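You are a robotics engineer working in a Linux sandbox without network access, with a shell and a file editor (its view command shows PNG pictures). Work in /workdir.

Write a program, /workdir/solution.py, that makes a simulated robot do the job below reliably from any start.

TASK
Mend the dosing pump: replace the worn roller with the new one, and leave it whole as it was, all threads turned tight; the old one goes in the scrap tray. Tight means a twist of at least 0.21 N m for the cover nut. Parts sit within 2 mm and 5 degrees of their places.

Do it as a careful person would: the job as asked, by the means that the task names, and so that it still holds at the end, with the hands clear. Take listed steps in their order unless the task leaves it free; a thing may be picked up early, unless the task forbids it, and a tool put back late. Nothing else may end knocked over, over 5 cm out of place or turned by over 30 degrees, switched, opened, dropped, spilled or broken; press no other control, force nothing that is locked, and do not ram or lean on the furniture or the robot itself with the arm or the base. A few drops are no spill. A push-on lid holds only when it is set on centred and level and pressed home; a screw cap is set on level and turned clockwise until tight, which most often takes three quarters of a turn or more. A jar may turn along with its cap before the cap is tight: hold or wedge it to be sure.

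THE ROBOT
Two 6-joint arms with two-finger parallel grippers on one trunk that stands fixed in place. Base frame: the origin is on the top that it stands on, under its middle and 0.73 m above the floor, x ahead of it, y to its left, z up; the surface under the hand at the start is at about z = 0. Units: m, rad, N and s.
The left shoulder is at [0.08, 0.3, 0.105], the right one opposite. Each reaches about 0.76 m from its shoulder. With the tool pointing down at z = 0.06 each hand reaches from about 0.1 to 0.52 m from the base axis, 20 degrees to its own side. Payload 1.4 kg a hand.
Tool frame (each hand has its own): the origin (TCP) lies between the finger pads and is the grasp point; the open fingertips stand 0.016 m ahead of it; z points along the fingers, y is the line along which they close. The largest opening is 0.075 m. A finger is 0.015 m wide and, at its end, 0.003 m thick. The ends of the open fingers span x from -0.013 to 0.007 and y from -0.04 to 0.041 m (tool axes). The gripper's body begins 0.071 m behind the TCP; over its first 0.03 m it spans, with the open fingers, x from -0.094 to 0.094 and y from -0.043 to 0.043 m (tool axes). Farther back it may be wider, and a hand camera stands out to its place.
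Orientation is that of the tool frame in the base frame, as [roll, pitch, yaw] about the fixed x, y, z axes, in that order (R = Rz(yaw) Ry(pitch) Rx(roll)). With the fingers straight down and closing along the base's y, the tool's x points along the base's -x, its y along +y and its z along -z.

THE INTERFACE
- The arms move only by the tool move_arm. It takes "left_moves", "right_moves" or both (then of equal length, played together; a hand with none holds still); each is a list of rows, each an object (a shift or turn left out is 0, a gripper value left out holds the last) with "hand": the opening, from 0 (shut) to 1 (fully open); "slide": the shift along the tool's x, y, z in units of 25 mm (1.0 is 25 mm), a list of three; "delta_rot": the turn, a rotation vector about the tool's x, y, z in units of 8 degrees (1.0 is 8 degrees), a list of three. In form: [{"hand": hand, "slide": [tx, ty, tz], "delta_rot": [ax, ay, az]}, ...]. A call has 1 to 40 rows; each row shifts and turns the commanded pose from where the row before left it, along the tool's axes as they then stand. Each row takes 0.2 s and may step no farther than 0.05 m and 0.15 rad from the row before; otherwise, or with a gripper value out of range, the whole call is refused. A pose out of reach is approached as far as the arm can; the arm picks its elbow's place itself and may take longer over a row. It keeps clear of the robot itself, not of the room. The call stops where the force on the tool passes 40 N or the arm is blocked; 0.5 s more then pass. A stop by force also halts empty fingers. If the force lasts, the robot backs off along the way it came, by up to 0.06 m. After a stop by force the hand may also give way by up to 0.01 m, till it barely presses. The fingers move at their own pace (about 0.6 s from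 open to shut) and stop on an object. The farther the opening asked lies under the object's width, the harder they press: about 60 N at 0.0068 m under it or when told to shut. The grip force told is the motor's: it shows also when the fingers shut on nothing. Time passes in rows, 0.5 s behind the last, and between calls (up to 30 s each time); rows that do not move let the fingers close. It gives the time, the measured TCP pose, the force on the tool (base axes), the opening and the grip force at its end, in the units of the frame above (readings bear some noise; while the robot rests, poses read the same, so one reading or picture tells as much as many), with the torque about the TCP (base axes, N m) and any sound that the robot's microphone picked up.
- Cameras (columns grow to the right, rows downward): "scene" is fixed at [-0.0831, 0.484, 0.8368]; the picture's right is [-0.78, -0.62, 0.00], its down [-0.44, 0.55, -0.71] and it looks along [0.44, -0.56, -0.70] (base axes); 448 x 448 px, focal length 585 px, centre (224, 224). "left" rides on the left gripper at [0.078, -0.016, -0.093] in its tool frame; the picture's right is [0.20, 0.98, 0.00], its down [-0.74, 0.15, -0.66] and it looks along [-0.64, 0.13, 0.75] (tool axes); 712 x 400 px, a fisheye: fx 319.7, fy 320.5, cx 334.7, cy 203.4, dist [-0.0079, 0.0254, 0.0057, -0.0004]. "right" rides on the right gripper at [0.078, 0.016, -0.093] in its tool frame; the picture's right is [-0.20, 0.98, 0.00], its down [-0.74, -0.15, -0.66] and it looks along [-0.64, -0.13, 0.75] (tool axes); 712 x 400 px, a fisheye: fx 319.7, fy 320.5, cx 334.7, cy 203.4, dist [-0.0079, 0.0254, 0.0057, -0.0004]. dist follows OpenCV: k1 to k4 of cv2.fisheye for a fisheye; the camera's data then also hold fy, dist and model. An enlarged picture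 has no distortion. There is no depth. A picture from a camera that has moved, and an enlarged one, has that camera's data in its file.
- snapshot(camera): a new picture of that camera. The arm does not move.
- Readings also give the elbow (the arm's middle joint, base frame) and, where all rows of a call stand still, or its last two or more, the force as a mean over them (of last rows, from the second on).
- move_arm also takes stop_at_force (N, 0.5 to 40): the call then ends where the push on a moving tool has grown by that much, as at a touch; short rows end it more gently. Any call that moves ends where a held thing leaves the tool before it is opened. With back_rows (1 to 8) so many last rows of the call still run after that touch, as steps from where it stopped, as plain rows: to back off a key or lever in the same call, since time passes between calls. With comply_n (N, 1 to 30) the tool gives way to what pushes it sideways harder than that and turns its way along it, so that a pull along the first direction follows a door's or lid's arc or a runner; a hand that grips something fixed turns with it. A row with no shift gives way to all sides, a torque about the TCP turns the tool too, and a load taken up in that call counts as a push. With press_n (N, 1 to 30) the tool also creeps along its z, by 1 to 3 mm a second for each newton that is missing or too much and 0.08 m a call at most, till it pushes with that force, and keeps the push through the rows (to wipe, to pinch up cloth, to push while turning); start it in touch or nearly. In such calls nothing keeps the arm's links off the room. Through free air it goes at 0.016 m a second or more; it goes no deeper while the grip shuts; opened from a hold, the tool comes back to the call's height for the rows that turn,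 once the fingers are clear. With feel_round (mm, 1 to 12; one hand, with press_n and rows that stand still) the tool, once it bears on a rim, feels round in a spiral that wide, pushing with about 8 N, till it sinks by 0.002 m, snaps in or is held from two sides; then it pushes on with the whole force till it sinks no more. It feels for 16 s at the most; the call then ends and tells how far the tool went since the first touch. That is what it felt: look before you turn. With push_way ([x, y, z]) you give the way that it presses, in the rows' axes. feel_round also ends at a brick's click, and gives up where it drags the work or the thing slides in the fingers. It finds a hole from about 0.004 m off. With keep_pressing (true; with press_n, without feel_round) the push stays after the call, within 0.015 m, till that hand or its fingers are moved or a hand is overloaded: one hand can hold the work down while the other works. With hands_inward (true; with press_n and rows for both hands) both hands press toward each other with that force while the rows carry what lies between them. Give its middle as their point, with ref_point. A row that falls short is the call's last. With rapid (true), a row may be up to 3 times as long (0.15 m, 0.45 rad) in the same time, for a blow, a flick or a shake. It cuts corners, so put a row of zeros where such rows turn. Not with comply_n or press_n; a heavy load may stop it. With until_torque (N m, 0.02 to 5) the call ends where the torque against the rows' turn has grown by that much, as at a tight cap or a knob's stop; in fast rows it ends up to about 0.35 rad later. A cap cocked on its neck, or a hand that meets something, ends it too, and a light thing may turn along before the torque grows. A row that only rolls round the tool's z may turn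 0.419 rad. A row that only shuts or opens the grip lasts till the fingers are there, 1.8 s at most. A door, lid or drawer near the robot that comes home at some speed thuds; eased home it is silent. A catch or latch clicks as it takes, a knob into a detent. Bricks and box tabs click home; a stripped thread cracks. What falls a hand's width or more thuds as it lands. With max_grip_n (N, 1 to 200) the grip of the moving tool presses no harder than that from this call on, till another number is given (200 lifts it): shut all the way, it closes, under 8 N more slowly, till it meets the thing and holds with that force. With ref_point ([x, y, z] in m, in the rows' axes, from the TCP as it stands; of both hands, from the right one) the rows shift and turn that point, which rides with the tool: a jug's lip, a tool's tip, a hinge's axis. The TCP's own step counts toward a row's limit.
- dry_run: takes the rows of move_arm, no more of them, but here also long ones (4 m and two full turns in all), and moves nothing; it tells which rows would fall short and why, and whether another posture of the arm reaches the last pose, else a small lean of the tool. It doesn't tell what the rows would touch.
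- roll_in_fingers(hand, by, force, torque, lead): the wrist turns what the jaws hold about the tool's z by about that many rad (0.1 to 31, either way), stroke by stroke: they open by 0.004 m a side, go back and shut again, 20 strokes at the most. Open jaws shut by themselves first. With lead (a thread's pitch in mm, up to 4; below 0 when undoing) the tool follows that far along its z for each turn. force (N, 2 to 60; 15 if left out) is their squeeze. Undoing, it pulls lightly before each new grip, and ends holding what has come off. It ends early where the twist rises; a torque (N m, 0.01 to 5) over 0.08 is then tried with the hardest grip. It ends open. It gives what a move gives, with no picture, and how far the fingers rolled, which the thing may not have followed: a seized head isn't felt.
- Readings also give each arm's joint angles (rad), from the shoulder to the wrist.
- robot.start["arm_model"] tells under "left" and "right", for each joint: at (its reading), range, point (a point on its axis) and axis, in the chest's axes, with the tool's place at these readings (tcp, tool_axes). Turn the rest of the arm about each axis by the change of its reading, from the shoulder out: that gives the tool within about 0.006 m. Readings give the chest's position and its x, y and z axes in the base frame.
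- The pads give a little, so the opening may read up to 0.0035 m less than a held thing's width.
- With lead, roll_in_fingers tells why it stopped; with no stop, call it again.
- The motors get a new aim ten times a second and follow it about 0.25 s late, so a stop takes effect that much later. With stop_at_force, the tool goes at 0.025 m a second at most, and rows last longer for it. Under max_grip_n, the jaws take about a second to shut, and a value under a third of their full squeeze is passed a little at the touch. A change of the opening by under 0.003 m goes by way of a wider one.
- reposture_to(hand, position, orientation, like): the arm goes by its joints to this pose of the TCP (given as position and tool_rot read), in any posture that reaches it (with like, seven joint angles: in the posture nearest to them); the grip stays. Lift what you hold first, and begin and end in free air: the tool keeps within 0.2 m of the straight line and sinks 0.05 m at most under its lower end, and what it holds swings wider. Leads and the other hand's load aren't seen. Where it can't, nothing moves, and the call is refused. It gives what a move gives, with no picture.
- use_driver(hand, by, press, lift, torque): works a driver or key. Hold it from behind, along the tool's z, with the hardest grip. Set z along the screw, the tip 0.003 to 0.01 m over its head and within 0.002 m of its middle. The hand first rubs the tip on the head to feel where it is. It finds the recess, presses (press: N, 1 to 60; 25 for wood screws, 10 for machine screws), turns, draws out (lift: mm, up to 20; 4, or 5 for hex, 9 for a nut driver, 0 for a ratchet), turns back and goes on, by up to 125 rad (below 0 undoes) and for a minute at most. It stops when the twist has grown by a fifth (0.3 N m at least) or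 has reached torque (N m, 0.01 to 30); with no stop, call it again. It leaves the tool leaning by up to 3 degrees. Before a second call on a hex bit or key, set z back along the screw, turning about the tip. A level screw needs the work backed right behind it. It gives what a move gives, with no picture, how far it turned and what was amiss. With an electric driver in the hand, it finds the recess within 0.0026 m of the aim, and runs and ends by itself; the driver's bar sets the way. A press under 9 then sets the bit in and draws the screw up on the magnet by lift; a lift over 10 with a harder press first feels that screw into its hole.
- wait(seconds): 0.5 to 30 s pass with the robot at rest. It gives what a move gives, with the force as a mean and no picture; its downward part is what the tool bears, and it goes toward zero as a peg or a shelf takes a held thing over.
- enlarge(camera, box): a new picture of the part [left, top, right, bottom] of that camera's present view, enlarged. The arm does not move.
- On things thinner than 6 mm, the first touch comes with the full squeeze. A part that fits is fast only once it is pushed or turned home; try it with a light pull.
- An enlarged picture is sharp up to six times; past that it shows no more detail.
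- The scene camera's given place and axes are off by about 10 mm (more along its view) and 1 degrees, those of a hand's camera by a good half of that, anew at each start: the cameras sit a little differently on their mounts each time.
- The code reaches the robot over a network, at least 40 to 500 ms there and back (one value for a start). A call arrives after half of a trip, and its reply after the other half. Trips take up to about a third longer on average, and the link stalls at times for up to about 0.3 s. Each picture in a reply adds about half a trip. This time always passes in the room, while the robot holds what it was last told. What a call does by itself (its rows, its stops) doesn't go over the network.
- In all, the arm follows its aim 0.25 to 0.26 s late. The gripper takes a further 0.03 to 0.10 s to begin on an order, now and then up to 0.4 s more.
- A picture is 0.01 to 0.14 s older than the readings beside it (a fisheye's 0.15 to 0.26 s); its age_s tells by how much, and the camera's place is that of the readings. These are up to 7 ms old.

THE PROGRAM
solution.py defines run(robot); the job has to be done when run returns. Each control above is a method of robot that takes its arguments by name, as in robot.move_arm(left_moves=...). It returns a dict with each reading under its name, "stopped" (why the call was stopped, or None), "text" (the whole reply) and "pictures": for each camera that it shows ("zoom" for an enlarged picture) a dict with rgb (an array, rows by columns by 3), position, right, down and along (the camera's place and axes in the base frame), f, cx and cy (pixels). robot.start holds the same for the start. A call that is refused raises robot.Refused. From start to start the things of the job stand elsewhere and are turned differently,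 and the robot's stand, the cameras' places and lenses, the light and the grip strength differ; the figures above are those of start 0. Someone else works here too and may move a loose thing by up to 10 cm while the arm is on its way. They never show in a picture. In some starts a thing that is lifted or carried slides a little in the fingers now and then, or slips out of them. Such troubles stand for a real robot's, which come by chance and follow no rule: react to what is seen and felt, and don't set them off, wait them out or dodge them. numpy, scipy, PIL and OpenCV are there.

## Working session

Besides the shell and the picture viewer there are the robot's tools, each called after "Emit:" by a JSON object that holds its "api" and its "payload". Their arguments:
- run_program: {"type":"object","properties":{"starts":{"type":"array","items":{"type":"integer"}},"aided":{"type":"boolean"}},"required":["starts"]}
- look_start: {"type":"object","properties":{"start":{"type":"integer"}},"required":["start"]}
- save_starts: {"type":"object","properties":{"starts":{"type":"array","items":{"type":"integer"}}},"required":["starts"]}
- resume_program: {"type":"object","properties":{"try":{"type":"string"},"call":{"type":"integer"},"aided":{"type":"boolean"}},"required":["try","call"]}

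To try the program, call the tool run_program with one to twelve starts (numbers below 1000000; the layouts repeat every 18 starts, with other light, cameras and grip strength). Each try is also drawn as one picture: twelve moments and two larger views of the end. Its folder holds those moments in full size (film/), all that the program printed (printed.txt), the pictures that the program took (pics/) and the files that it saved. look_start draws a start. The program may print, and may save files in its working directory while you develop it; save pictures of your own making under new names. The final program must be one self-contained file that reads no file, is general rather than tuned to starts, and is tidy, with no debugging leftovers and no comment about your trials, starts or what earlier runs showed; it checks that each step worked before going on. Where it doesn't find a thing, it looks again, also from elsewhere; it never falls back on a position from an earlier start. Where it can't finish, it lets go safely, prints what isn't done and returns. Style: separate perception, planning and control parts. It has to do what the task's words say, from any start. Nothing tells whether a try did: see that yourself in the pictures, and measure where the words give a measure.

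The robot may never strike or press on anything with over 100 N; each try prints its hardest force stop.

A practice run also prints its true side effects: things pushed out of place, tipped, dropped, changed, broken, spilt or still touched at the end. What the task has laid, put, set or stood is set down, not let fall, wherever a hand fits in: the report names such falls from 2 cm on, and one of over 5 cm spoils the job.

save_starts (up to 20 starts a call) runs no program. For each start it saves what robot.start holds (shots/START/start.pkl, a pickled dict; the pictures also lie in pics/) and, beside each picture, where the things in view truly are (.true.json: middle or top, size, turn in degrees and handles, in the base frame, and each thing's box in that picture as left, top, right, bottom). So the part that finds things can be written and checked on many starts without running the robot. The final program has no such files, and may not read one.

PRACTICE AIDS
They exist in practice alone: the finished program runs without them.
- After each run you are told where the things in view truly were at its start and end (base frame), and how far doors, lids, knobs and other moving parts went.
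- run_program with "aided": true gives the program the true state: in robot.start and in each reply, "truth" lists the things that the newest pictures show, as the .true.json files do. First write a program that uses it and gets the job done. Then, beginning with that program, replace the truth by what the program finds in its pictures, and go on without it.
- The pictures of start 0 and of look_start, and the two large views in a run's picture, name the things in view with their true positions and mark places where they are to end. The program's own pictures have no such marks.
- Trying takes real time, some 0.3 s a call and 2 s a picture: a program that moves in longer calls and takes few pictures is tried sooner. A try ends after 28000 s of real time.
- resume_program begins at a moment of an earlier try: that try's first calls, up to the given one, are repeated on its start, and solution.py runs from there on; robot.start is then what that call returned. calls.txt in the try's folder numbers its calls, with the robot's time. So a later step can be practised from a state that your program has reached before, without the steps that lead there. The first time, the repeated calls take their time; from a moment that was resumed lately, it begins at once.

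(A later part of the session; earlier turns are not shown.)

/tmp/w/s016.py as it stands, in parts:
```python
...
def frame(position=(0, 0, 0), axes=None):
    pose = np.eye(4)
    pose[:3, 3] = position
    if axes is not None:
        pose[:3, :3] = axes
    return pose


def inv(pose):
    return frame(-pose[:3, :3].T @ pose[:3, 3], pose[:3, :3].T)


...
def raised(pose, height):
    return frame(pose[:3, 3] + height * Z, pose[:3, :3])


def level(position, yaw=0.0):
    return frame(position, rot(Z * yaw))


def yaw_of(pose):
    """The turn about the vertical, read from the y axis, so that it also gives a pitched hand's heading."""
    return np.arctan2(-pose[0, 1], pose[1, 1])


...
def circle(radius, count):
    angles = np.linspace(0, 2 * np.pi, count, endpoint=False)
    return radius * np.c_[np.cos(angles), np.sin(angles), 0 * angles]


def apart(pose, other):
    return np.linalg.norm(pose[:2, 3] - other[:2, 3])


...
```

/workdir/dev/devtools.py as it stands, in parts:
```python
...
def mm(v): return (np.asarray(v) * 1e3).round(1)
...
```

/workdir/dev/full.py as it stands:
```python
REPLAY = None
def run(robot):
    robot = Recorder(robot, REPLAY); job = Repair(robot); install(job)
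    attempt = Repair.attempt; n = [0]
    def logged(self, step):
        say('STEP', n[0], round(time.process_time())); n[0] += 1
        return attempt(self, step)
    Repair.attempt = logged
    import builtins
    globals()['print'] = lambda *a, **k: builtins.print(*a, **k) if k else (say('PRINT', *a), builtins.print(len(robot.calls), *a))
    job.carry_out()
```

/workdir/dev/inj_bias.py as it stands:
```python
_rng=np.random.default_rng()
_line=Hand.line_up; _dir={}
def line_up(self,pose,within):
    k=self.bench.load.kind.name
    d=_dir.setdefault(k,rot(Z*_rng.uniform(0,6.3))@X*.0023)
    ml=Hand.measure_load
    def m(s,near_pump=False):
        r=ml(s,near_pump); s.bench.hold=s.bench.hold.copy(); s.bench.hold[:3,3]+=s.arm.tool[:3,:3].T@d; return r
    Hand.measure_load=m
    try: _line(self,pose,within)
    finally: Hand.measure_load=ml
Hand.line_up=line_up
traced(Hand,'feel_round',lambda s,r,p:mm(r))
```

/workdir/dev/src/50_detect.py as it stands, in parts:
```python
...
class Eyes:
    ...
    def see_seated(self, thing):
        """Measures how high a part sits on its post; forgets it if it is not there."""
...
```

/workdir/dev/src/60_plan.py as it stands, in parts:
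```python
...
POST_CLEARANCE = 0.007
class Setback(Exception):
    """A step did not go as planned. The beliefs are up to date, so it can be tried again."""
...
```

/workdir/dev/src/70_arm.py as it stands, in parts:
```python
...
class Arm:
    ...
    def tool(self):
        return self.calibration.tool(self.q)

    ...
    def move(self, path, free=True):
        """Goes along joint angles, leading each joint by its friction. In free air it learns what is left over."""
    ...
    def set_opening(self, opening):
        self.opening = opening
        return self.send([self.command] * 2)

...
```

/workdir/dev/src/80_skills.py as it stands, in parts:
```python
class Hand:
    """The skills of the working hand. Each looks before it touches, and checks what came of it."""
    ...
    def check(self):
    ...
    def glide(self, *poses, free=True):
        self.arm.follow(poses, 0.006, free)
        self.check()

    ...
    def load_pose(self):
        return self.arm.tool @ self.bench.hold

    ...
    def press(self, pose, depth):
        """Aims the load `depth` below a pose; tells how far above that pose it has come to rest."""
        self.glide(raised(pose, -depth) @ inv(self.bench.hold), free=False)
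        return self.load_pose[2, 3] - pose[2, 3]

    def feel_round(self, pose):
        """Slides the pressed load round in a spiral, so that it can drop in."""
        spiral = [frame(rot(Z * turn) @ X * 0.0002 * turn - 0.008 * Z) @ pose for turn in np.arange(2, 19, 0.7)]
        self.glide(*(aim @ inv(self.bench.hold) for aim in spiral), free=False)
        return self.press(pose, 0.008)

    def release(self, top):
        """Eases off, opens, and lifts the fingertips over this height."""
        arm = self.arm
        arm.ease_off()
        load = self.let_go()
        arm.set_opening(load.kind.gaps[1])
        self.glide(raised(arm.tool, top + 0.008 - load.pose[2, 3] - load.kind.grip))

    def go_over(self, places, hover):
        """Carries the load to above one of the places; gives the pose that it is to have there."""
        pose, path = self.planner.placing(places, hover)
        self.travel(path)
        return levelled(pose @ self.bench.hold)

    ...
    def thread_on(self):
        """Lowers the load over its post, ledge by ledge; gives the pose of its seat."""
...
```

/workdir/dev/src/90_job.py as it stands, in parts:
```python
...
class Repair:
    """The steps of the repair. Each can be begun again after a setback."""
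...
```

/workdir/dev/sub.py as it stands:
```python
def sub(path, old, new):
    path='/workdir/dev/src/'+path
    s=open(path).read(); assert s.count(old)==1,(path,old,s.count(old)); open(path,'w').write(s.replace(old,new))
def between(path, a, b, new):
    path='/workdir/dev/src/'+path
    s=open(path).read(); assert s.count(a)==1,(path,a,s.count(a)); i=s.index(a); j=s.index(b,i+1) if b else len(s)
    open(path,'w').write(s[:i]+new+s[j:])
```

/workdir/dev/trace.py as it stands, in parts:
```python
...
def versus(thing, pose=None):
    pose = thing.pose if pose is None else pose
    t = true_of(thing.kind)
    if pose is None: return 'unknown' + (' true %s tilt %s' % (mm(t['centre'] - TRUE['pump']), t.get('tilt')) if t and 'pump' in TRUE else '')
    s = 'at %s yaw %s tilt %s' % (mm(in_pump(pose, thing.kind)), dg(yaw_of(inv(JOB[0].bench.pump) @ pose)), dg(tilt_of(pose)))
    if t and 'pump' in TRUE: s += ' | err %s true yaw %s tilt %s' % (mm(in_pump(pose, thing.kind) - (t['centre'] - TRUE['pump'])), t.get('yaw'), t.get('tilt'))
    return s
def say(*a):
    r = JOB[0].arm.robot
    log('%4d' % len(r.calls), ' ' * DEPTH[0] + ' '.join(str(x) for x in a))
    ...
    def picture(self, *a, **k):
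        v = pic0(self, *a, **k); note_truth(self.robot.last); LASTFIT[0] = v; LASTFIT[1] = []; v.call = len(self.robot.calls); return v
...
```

```bash
cd /workdir/dev; for r in 42 47; do grep "feel_round" ../runs/023_start$r/log.txt | awk '{printf "%s:%s ",$1,$3}'; echo; done; ./L 023_start42 352 373 200 | grep "press\|feel"; ./L 023_start47 235 255 200| grep "press\|feel"
```

```text
258:0.4 266:0.8 286:0.5 296:0.8 367:-0.7 373:-0.6 389:-0.3 394:-0.5 433:-0.4 439:-0.5 474:-0.4 479:-0.4 518:-0.3 523:-0.1 559:-0.4 565:-0.2 
247:-0.7 255:-0.6 298:-0.8 306:-0.8 345:-0.7 362:-0.8 369:-0.8 474:-0.7 482:-0.5 502:-6.2 
 358   press z 121.0 depth 8.0 -> -0.2 off [-0.2  0.7] F [3.2, 1.3, 5.7] T [-0.09  0.11  0.  ] gap 26.1 at [ -0.4   0.7 128.8] yaw 105.1 tilt 1.1 | err [-0.4 -2.3 -0.2] true yaw -163.0 tilt 1
 361   press z 121.0 depth 8.0 -> -0.5 off [0.5 0.4] F [2.8, 3.3, 10.2] T [-0.11  0.05 -0.03] gap 26.1 at [  0.4   0.3 128.5] yaw 104.9 tilt 0.5 | err [-0.6 -2.7 -0.5] true yaw -163.0 tilt 1
 365   press z 121.0 depth 8.0 -> -0.0 off [1.7 0.6] F [3.3, 1.5, 5.5] T [-0.06  0.09  0.06] gap 26.1 at [  1.5   0.5 129. ] yaw 105.0 tilt 1.2 | err [-0.5 -2.5 -0. ] true yaw -163.0 tilt 1
 367   press z 121.0 depth 8.0 -> -0.7 off [1.7 0.9] F [0.5, -0.9, 6.8] T [-0.05  0.05  0.07] gap 26.1 at [  1.5   0.9 128.3] yaw 104.9 tilt 1.1 | err [-0.5 -2.1 -0.7] true yaw -163.0 tilt 1
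 367   feel_round -0.7
 371   press z 121.0 depth 8.0 -> -0.4 off [1.  0.7] F [3.0, 0.9, 7.4] T [-0.12  0.03  0.03] gap 26.1 at [  0.9   0.7 128.6] yaw 105.0 tilt 0.5 | err [-0.1 -2.3 -0.4] true yaw -163.0 tilt 1
 373   press z 121.0 depth 8.0 -> -0.6 off [1.5 0.4] F [2.8, 1.4, 9.4] T [-0.09  0.09  0.02] gap 26.1 at [  1.4   0.4 128.4] yaw 104.8 tilt 0.7 | err [-0.6 -2.6 -0.6] true yaw -163.0 tilt 1
 373   feel_round -0.6
 235   press z 121.0 depth 8.0 -> -9.5 off [-0.4 -0.6] F [2.4, 2.6, 1.7] T [-0.08  0.01 -0.07] gap 17.9 at [ -0.4  -0.6 120.4] yaw 60.0 tilt 0.2 | err [-2.4 -1.6  0.4] true yaw -90.0 tilt 0
 238   press z 105.0 depth 8.0 -> -0.7 off [-0.6 -0.5] F [2.5, 2.3, 7.8] T [-0.19  0.08 -0.01] gap 17.9 at [ -0.7  -0.5 113.2] yaw 59.8 tilt 0.7 | err [-2.7 -1.5 -0.8] true yaw -90.0 tilt 1
 241   press z 105.0 depth 8.0 -> -0.5 off [-0.7  0. ] F [1.9, 1.6, 9.5] T [-0.15  0.13 -0.04] gap 17.9 at [ -0.7   0.  113.4] yaw 60.0 tilt 0.3 | err [-1.7 -1.  -0.6] true yaw -90.0 tilt 1
 245   press z 105.0 depth 8.0 -> -0.2 off [-0.4 -0.1] F [1.2, 2.4, 6.0] T [-0.18  0.07 -0.01] gap 17.9 at [ -0.5  -0.2 113.7] yaw 60.1 tilt 0.9 | err [-1.5 -1.2 -0.3] true yaw -90.0 tilt 1
 247   press z 105.0 depth 8.0 -> -0.7 off [-0.4 -0.1] F [1.5, -0.1, 6.6] T [-0.06  0.08  0.03] gap 17.9 at [ -0.4  -0.2 113.2] yaw 59.9 tilt 0.6 | err [-1.4 -1.2 -0.8] true yaw -90.0 tilt 1
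 247   feel_round -0.7
 253   press z 105.0 depth 8.0 -> -0.4 off [-0.8 -0.1] F [2.6, 2.7, 8.0] T [-0.13  0.13  0.  ] gap 17.9 at [ -0.8  -0.1 113.5] yaw 60.0 tilt 0.1 | err [-1.8 -1.1 -0.5] true yaw -90.0 tilt 0
 255   press z 105.0 depth 8.0 -> -0.6 off [-0.8  0.3] F [0.2, -0.1, 6.8] T [-0.09  0.08  0.06] gap 17.9 at [ -0.8   0.2 113.3] yaw 60.2 tilt 0.7 | err [-1.8 -0.8 -0.7] true yaw -90.0 tilt 1
 255   feel_round -0.6
```

```bash
cd /workdir/dev; cat > /tmp/e.py <<'E'
from sub import *
between('80_skills.py','    def feel_round(self','    def release(self','')
between('80_skills.py','    def thread_on(self','    # ----- the nut','''    def thread_on(self):
        """Lowers the load over its post, ledge by ledge, feeling round where it catches; gives its pose at the seat."""
        kind = self.bench.load.kind
        seat = self.go_over([(0, self.bench.load.seat)], kind.post + POST_CLEARANCE - kind.seat)
        self.line_up(raised(seat, self.load_pose[2, 3] - kind.seat), 0.0015)
        for ledge in kind.ledges:
            for shift in (*circle(0.0, 2), *circle(0.0018, 6)[[0, 3, 1, 4, 2, 5]]):
                aim = frame(shift + Z * (ledge - kind.seat)) @ seat
                self.glide(raised(aim, 0.004) @ inv(self.bench.hold), free=ledge == kind.post)
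                self.line_up(raised(aim, 0.003), 0.001)
                if self.press(aim, 0.008) < -0.004:
                    seat = frame(shift) @ seat
                    break
            else:
                raise Setback(f"the {kind.name} does not go on")
        return seat

    def fit(self):
        """Lowers the load as far down its post as it goes by itself, lets go, and looks at it."""
        load = self.bench.load
        pose = raised(self.thread_on(), load.kind.rest)
        self.press(pose, 0.004)
        self.release(load.kind.post)
        load.pose, load.seated = level(load.seat[:3, 3] + load.kind.rest * Z, yaw_of(pose)), True
        if not self.eyes.see_seated(load):
            raise Setback(f"the {load.kind.name} is not seen on its post")

''')
E
PYTHONPATH=. python3 /tmp/e.py; sed -i '/feel_round/d' inj_bias.py
cat > inj_drop.py <<'E'
_rng=np.random.default_rng()
_travel=Hand.travel; _done=[0]
def travel(self,path):
    b=self.bench
    if b.load is b.cover and _done[0]<1 and apart(self.arm.tool,self.arm.calibration.tool(path[-1]))>.05 and apart(self.arm.tool,b.pump)<.03:
        _done[0]+=1
        want=_rng.uniform(.015,.115)
        d=np.array([apart(self.arm.calibration.tool(q)@b.hold,b.pump) for q in path]); k=int(np.argmin(np.abs(d-want)))
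        self.arm.move(path[:k+1]); say('DROP at',mm(self.load_pose[:3,3]))
        self.arm.set_opening(.04); self.arm.set_opening(0.0)
        self.arm.picture(); print('drop',mm(self.load_pose[:3,3]),versus(b.cover,self.load_pose))
        if STOP_AFTER_DROP: raise SystemExit
        return self.check()
    return _travel(self,path)
Hand.travel=travel
STOP_AFTER_DROP=False
E
cat > inj_quick.py <<'E'
_att=Repair.attempt
def attempt(self,step):
    if _done[0] and self.bench.rotor is not None or _done[0] and getattr(step,'__name__','')=='take_off_disc': return False
    return _att(self,step)
Repair.attempt=attempt
Repair.TRIES=2
E
python3 build.py devtools.py trace.py inj_drop.py inj_quick.py full.py
```

```text
(no output)
```

Emit:
{"api": "run_program", "payload": {"starts": [42,43,46,47,48,33], "aided": true}}

```text
start 42: the program ran to its end; ended at 319 s after 147 calls; force stops 0; side effects: none; picture: runs/024_start42/film.png
truly, at the start (base frame, m): roller middle [0.381, -0.038, 0.012], turned 102.0 degrees; roller middle [0.345, -0.177, 0.061], turned -90.0 degrees; rotor disc middle [0.335, -0.16, 0.082], turned -90.0 degrees; pump cover middle [0.335, -0.16, 0.077], turned -90.0 degrees; cover nut middle [0.335, -0.16, 0.117], turned -90.0 degrees; worn roller middle [0.315, -0.16, 0.061], turned -90.0 degrees; scrap top [0.19, 0.069, 0.004], turned -152.0 degrees; plate cover middle [0.365, 0.252, 0.011], turned -90.0 degrees; dye vial middle [0.468, 0.24, 0.031], turned -90.0 degrees; swing arm middle [0.405, 0.35, 0.12], turned to 0.0 degrees (shut 0.0, open 90.0); assay plate middle [0.355, 0.165, 0.009], turned -90.0 degrees; waste cup middle [0.465, 0.17, 0.028], turned -90.0 degrees; plate gripper middle [0.235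, 0.235, 0.062], turned 90.0 degrees; pump leaflet middle [0.584, -0.232, 0.133], turned -78.0 degrees; scrap tray middle [0.19, 0.069, 0.014], turned -152.0 degrees; deck leaflet middle [0.594, 0.482, 0.133], turned -90.0 degrees
truly, at the end (base frame, m): roller middle [0.381, -0.038, 0.012], turned 102.0 degrees; roller middle [0.345, -0.177, 0.061], turned -90.0 degrees; rotor disc middle [0.335, -0.16, 0.082], turned -90.0 degrees; pump cover middle [0.305, 0.151, 0.042], turned -28.0 degrees; cover nut middle [0.207, -0.066, 0.008], turned -129.0 degrees; worn roller middle [0.315, -0.16, 0.061], turned -90.0 degrees; scrap top [0.19, 0.069, 0.004], turned -152.0 degrees; plate cover middle [0.365, 0.252, 0.011], turned -90.0 degrees; dye vial middle [0.468, 0.24, 0.031], turned -90.0 degrees; swing arm middle [0.405, 0.35, 0.12], turned to 0.0 degrees (shut 0.0, open 90.0); assay plate middle [0.356, 0.165, 0.009], turned -90.0 degrees; waste cup middle [0.465, 0.17, 0.028], turned -90.0 degrees; plate gripper middle [0.235, 0.235, 0.062], turned 90.0 degrees; scrap tray middle [0.19, 0.069, 0.014], turned -152.0 degrees; pump leaflet middle [0.584, -0.232, 0.133], turned -78.0 degrees; deck leaflet middle [0.594, 0.482, 0.133], turned -90.0 degrees
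truly, parts that move: swing arm turns from 0 (shut) to 90 (open) degrees: 0 at the start, 0 to 0 on the way, 0 at the end
119 drop [317.  -70.2 144.8] at [-10.6  89.9 176.8] yaw 11.3 tilt 0.5 | err [  19.4 -221.1  134.8] true yaw -28.0 tilt 14
121 Setback: the cover slipped out of the fingers.
145 Setback: the cover was not found.
147 Not done: take off the cover; take off the rotor disc; put the worn roller in the scrap tray; put on the new roller; put back the rotor disc; put back the cover; put back and tighten the cover nut.

start 43: the program ran to its end; ended at 302 s after 141 calls; force stops 0; side effects: none; picture: runs/024_start43/film.png
truly, at the start (base frame, m): roller middle [0.233, -0.009, 0.012], turned -62.0 degrees; roller middle [0.295, -0.127, 0.061], turned -90.0 degrees; roller middle [0.295, -0.093, 0.061], turned -90.0 degrees; rotor disc middle [0.285, -0.11, 0.082], turned -90.0 degrees; pump cover middle [0.285, -0.11, 0.077], turned -90.0 degrees; cover nut middle [0.285, -0.11, 0.117], turned -90.0 degrees; worn roller middle [0.265, -0.11, 0.061], turned -90.0 degrees; scrap top [0.254, 0.106, 0.004], turned 76.0 degrees; dye vial middle [0.418, 0.29, 0.031], turned -90.0 degrees; swing arm middle [0.355, 0.4, 0.12], turned to 0.0 degrees (shut 0.0, open 90.0); waste cup middle [0.415, 0.22, 0.028], turned -90.0 degrees; plate cover middle [0.315, 0.302, 0.011], turned -90.0 degrees; pump leaflet middle [0.52, -0.202, 0.133], turned -100.0 degrees; assay plate middle [0.305, 0.215, 0.009], turned -90.0 degrees; plate gripper middle [0.185, 0.285, 0.062], turned 90.0 degrees; scrap tray middle [0.254, 0.106, 0.014], turned 76.0 degrees
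truly, at the end (base frame, m): roller middle [0.233, -0.009, 0.012], turned -62.0 degrees; roller middle [0.295, -0.127, 0.061], turned -90.0 degrees; roller middle [0.295, -0.093, 0.061], turned -90.0 degrees; rotor disc middle [0.284, -0.11, 0.082], turned -90.0 degrees; pump cover middle [0.292, -0.137, 0.093], turned -93.0 degrees; cover nut middle [0.139, -0.056, 0.008], turned -129.0 degrees; worn roller middle [0.265, -0.11, 0.061], turned -90.0 degrees; scrap top [0.254, 0.106, 0.004], turned 76.0 degrees; dye vial middle [0.418, 0.29, 0.031], turned -90.0 degrees; swing arm middle [0.355, 0.4, 0.12], turned to 0.0 degrees (shut 0.0, open 90.0); waste cup middle [0.415, 0.22, 0.028], turned -90.0 degrees; plate cover middle [0.315, 0.302, 0.011], turned -90.0 degrees; assay plate middle [0.305, 0.215, 0.009], turned -90.0 degrees; plate gripper middle [0.185, 0.285, 0.062], turned 90.0 degrees; pump leaflet middle [0.52, -0.202, 0.133], turned -100.0 degrees; scrap tray middle [0.254, 0.106, 0.014], turned 76.0 degrees
truly, parts that move: swing arm turns from 0 (shut) to 90 (open) degrees: 0 at the start, 0 to 0 on the way, 0 at the end
113 drop [ 296.1 -123.4  138.6] at [ 11.9 -21.5 170.6] yaw -5.2 tilt 0.8 | err [ 4.9  5.5 77.6] true yaw -93.0 tilt 26
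115 Setback: the cover slipped out of the fingers.
139 Setback: the cover was not found.
141 Not done: take off the cover; take off the rotor disc; put the worn roller in the scrap tray; put on the new roller; put back the rotor disc; put back the cover; put back and tighten the cover nut.

start 46: the program ran to its end; ended at 302 s after 142 calls; force stops 0; side effects: none; picture: runs/024_start46/film.png
truly, at the start (base frame, m): roller middle [0.343, -0.229, 0.012], turned 93.0 degrees; roller middle [0.295, -0.127, 0.061], turned -90.0 degrees; roller middle [0.295, -0.093, 0.061], turned -90.0 degrees; rotor disc middle [0.285, -0.11, 0.082], turned -90.0 degrees; pump cover middle [0.285, -0.11, 0.077], turned -90.0 degrees; cover nut middle [0.285, -0.11, 0.117], turned -90.0 degrees; worn roller middle [0.265, -0.11, 0.061], turned -90.0 degrees; scrap top [0.256, 0.074, 0.004], turned -63.0 degrees; dye vial middle [0.418, 0.29, 0.031], turned -90.0 degrees; swing arm middle [0.355, 0.4, 0.12], turned to 0.0 degrees (shut 0.0, open 90.0); waste cup middle [0.415, 0.22, 0.028], turned -90.0 degrees; plate cover middle [0.315, 0.302, 0.011], turned -90.0 degrees; assay plate middle [0.305, 0.215, 0.009], turned -90.0 degrees; plate gripper middle [0.185, 0.285, 0.062], turned 90.0 degrees; pump leaflet middle [0.549, -0.095, 0.133], turned -85.0 degrees; deck leaflet middle [0.544, 0.532, 0.133], turned -90.0 degrees
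truly, at the end (base frame, m): roller middle [0.343, -0.229, 0.012], turned 93.0 degrees; roller middle [0.295, -0.127, 0.061], turned -90.0 degrees; roller middle [0.295, -0.093, 0.061], turned -90.0 degrees; rotor disc middle [0.285, -0.11, 0.082], turned -89.0 degrees; pump cover middle [0.275, -0.089, 0.093], turned -99.0 degrees; cover nut middle [0.141, -0.06, 0.008], turned -124.0 degrees; worn roller middle [0.265, -0.11, 0.061], turned -90.0 degrees; scrap top [0.256, 0.074, 0.004], turned -63.0 degrees; dye vial middle [0.418, 0.29, 0.031], turned -90.0 degrees; swing arm middle [0.355, 0.4, 0.12], turned to 0.0 degrees (shut 0.0, open 90.0); waste cup middle [0.415, 0.22, 0.028], turned -90.0 degrees; plate cover middle [0.315, 0.302, 0.011], turned -90.0 degrees; assay plate middle [0.305, 0.215, 0.009], turned -90.0 degrees; plate gripper middle [0.185, 0.285, 0.062], turned 90.0 degrees; deck leaflet middle [0.544, 0.532, 0.133], turned -90.0 degrees; scrap tray middle [0.256, 0.074, 0.014], turned -63.0 degrees
truly, parts that move: swing arm turns from 0 (shut) to 90 (open) degrees: 0 at the start, 0 to 0 on the way, 0 at the end
114 drop [271.6 -93.  139.2] at [-11.3  18.4 171.2] yaw 3.8 tilt 0.7 | err [-1.3 -2.6 78.2] true yaw -99.0 tilt 26
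116 Setback: the cover slipped out of the fingers.
140 Setback: the cover was not found.
142 Not done: take off the cover; take off the rotor disc; put the worn roller in the scrap tray; put on the new roller; put back the rotor disc; put back the cover; put back and tighten the cover nut.

start 47: the program ran to its end; ended at 327 s after 143 calls; force stops 0; side effects: none; picture: runs/024_start47/film.png
truly, at the start (base frame, m): roller middle [0.357, 0.082, 0.012], turned 41.0 degrees; roller middle [0.295, -0.077, 0.061], turned -90.0 degrees; rotor disc middle [0.285, -0.06, 0.082], turned -90.0 degrees; pump cover middle [0.285, -0.06, 0.077], turned -90.0 degrees; cover nut middle [0.285, -0.06, 0.117], turned -90.0 degrees; scrap top [0.147, 0.11, 0.004], turned -102.0 degrees; waste cup middle [0.415, 0.27, 0.028], turned -90.0 degrees; dye vial middle [0.418, 0.34, 0.031], turned -90.0 degrees; assay plate middle [0.305, 0.265, 0.009], turned -90.0 degrees; plate cover middle [0.315, 0.352, 0.011], turned -90.0 degrees; swing arm middle [0.355, 0.45, 0.12], turned to 0.0 degrees (shut 0.0, open 90.0); plate gripper middle [0.185, 0.335, 0.062], turned 90.0 degrees; pump leaflet middle [0.516, -0.108, 0.133], turned -92.0 degrees; deck leaflet middle [0.544, 0.582, 0.133], turned -90.0 degrees; scrap tray middle [0.147, 0.11, 0.014], turned -102.0 degrees
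truly, at the end (base frame, m): roller middle [0.357, 0.082, 0.012], turned 41.0 degrees; roller middle [0.295, -0.077, 0.061], turned -90.0 degrees; roller middle [0.295, -0.043, 0.061], turned -90.0 degrees; rotor disc middle [0.285, -0.06, 0.082], turned -90.0 degrees; pump cover middle [0.305, -0.075, 0.093], turned -90.0 degrees; cover nut middle [0.135, -0.053, 0.008], turned -131.0 degrees; worn roller middle [0.265, -0.06, 0.061], turned -90.0 degrees; scrap top [0.147, 0.11, 0.004], turned -102.0 degrees; waste cup middle [0.415, 0.27, 0.028], turned -90.0 degrees; dye vial middle [0.418, 0.34, 0.031], turned -90.0 degrees; assay plate middle [0.305, 0.265, 0.009], turned -90.0 degrees; plate cover middle [0.315, 0.352, 0.011], turned -90.0 degrees; swing arm middle [0.355, 0.45, 0.12], turned to 0.0 degrees (shut 0.0, open 90.0); plate gripper middle [0.185, 0.335, 0.062], turned 90.0 degrees; pump leaflet middle [0.516, -0.108, 0.133], turned -92.0 degrees; deck leaflet middle [0.544, 0.582, 0.133], turned -90.0 degrees
truly, parts that move: swing arm turns from 0 (shut) to 90 (open) degrees: 0 at the start, 0 to 0 on the way, 0 at the end
115 drop [296.7 -72.4 140.1] at [ 15.4 -26.3 172.1] yaw -4.3 tilt 0.3 | err [ -4.6 -11.3  79.1] true yaw -90.0 tilt 25
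117 Setback: the cover slipped out of the fingers.
141 Setback: the cover was not found.
143 Not done: take off the cover; take off the rotor disc; put the worn roller in the scrap tray; put on the new roller; put back the rotor disc; put back the cover; put back and tighten the cover nut.

start 48: the program ran to its end; ended at 374 s after 173 calls; force stops 0; side effects: none; picture: runs/024_start48/film.png
truly, at the start (base frame, m): roller middle [0.335, 0.071, 0.012], turned -64.0 degrees; roller middle [0.345, -0.077, 0.061], turned -90.0 degrees; roller middle [0.345, -0.043, 0.061], turned -90.0 degrees; rotor disc middle [0.335, -0.06, 0.082], turned -90.0 degrees; pump cover middle [0.335, -0.06, 0.077], turned -90.0 degrees; cover nut middle [0.335, -0.06, 0.117], turned -90.0 degrees; worn roller middle [0.315, -0.06, 0.061], turned -90.0 degrees; scrap top [0.17, -0.061, 0.004], turned 36.0 degrees; waste cup middle [0.465, 0.27, 0.028], turned -90.0 degrees; assay plate middle [0.355, 0.265, 0.009], turned -90.0 degrees; dye vial middle [0.468, 0.34, 0.031], turned -90.0 degrees; plate cover middle [0.365, 0.352, 0.011], turned -90.0 degrees; swing arm middle [0.405, 0.45, 0.12], turned to 0.0 degrees (shut 0.0, open 90.0); plate gripper middle [0.235, 0.335, 0.062], turned 90.0 degrees; pump leaflet middle [0.561, -0.106, 0.133], turned -93.0 degrees; deck leaflet middle [0.594, 0.582, 0.133], turned -90.0 degrees
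truly, at the end (base frame, m): roller middle [0.335, 0.071, 0.012], turned -64.0 degrees; roller middle [0.345, -0.077, 0.061], turned -91.0 degrees; roller middle [0.345, -0.043, 0.061], turned -90.0 degrees; rotor disc middle [0.335, -0.059, 0.082], turned -90.0 degrees; pump cover middle [0.166, -0.349, 0.045], turned -170.0 degrees; cover nut middle [0.312, -0.237, 0.008], turned 171.0 degrees; worn roller middle [0.315, -0.06, 0.061], turned -90.0 degrees; scrap top [0.17, -0.061, 0.004], turned 36.0 degrees; waste cup middle [0.465, 0.27, 0.028], turned -90.0 degrees; assay plate middle [0.355, 0.265, 0.009], turned -90.0 degrees; dye vial middle [0.468, 0.34, 0.031], turned -90.0 degrees; plate cover middle [0.365, 0.352, 0.011], turned -90.0 degrees; swing arm middle [0.405, 0.45, 0.12], turned to 0.0 degrees (shut 0.0, open 90.0); plate gripper middle [0.235, 0.335, 0.062], turned 90.0 degrees; scrap tray middle [0.17, -0.061, 0.014], turned 36.0 degrees; pump leaflet middle [0.561, -0.106, 0.133], turned -93.0 degrees
truly, parts that move: swing arm turns from 0 (shut) to 90 (open) degrees: 0 at the start, 0 to 0 on the way, 0 at the end
145 drop [ 371.9 -122.2  141.8] at [ 31.9 -65.8 173.8] yaw -12.8 tilt 0.7 | err [203.9 223.2 128.8] true yaw -170.0 tilt 90
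147 Setback: the cover slipped out of the fingers.
171 Setback: the cover was not found.
173 Not done: take off the cover; take off the rotor disc; put the worn roller in the scrap tray; put on the new roller; put back the rotor disc; put back the cover; put back and tighten the cover nut.

start 33: the program ran to its end; ended at 331 s after 148 calls; force stops 0; side effects: none; picture: runs/024_start33/film.png
truly, at the start (base frame, m): roller middle [0.194, -0.103, 0.012], turned -25.0 degrees; roller middle [0.345, -0.077, 0.061], turned -90.0 degrees; rotor disc middle [0.335, -0.06, 0.082], turned -90.0 degrees; pump cover middle [0.335, -0.06, 0.077], turned -90.0 degrees; cover nut middle [0.335, -0.06, 0.117], turned -90.0 degrees; worn roller middle [0.315, -0.06, 0.061], turned -90.0 degrees; scrap top [0.356, 0.143, 0.004], turned 24.0 degrees; assay plate middle [0.355, 0.265, 0.009], turned -90.0 degrees; waste cup middle [0.465, 0.27, 0.028], turned -90.0 degrees; dye vial middle [0.468, 0.34, 0.031], turned -90.0 degrees; plate cover middle [0.365, 0.352, 0.011], turned -90.0 degrees; swing arm middle [0.405, 0.45, 0.12], turned to 0.0 degrees (shut 0.0, open 90.0); plate gripper middle [0.235, 0.335, 0.062], turned 90.0 degrees; scrap tray middle [0.356, 0.143, 0.014], turned 24.0 degrees; pump leaflet middle [0.565, -0.007, 0.133], turned -94.0 degrees; deck leaflet middle [0.594, 0.582, 0.133], turned -90.0 degrees
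truly, at the end (base frame, m): roller middle [0.194, -0.103, 0.012], turned -25.0 degrees; roller middle [0.345, -0.077, 0.061], turned -90.0 degrees; rotor disc middle [0.336, -0.06, 0.082], turned -90.0 degrees; pump cover middle [0.359, -0.069, 0.093], turned -109.0 degrees; cover nut middle [0.349, -0.21, 0.008], turned -174.0 degrees; worn roller middle [0.315, -0.06, 0.061], turned -90.0 degrees; scrap top [0.356, 0.143, 0.004], turned 24.0 degrees; assay plate middle [0.355, 0.265, 0.009], turned -90.0 degrees; waste cup middle [0.465, 0.27, 0.028], turned -90.0 degrees; dye vial middle [0.468, 0.34, 0.031], turned -90.0 degrees; plate cover middle [0.365, 0.352, 0.011], turned -90.0 degrees; swing arm middle [0.405, 0.45, 0.12], turned to 0.0 degrees (shut 0.0, open 90.0); plate gripper middle [0.235, 0.335, 0.062], turned 90.0 degrees; scrap tray middle [0.356, 0.143, 0.014], turned 24.0 degrees; pump leaflet middle [0.565, -0.007, 0.133], turned -94.0 degrees; deck leaflet middle [0.594, 0.582, 0.133], turned -90.0 degrees
truly, parts that move: swing arm turns from 0 (shut) to 90 (open) degrees: 0 at the start, 0 to 0 on the way, 0 at the end
118 drop [360.1 -54.7 142.3] at [ 14.2 -16.6 174.3] yaw -3.8 tilt 1.4 | err [-9.8 -7.6 81.3] true yaw -109.0 tilt 25
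120 Setback: the cover slipped out of the fingers.
146 Setback: the cover was not found.
148 Not done: take off the cover; take off the rotor disc; put the worn roller in the scrap tray; put on the new roller; put back the rotor disc; put back the cover; put back and tighten the cover nut.
```

```bash
cd /workdir/dev; ls; wc -l src/*
```

```text
004_start4.png
004_start9.png
L
a.png
ba1.pkl
ba1.py
ba2.pkl
ba2.py
ba3.py
build.py
devtools.py
dump.py
edge0.py
exp1.py
exp2.py
exp3.py
exp4.py
exp5.py
exp6.py
exp7.py
exp7_tail.py
exp8_tail.py
exp9_tail.py
fing.py
fing2.py
fing3.py
fr.py
full.py
inj_bias.py
inj_drop.py
inj_quick.py
kerr.py
kerr2.py
kin.py
lib.py
lib0.py
mont.py
old
ov.py
ov0.png
ov1.png
pic.py
rec.py
replay.py
src
sub.py
t1.py
t10.py
t11.py
t12.py
t13.py
t14.py
t15.py
t16.py
t17.py
t18.py
t19.py
t2.py
t20.py
t21.py
t22.py
t3.py
t4.py
t5.py
t6.py
t7.py
t8.py
t9.py
trace.py
   83 src/10_geom.py
   51 src/20_chain.py
  154 src/30_shapes.py
  196 src/35_models.py
  182 src/40_vision.py
  108 src/45_calib.py
  253 src/50_detect.py
  235 src/60_plan.py
  145 src/70_arm.py
  268 src/80_skills.py
  154 src/90_job.py
 1829 total
```

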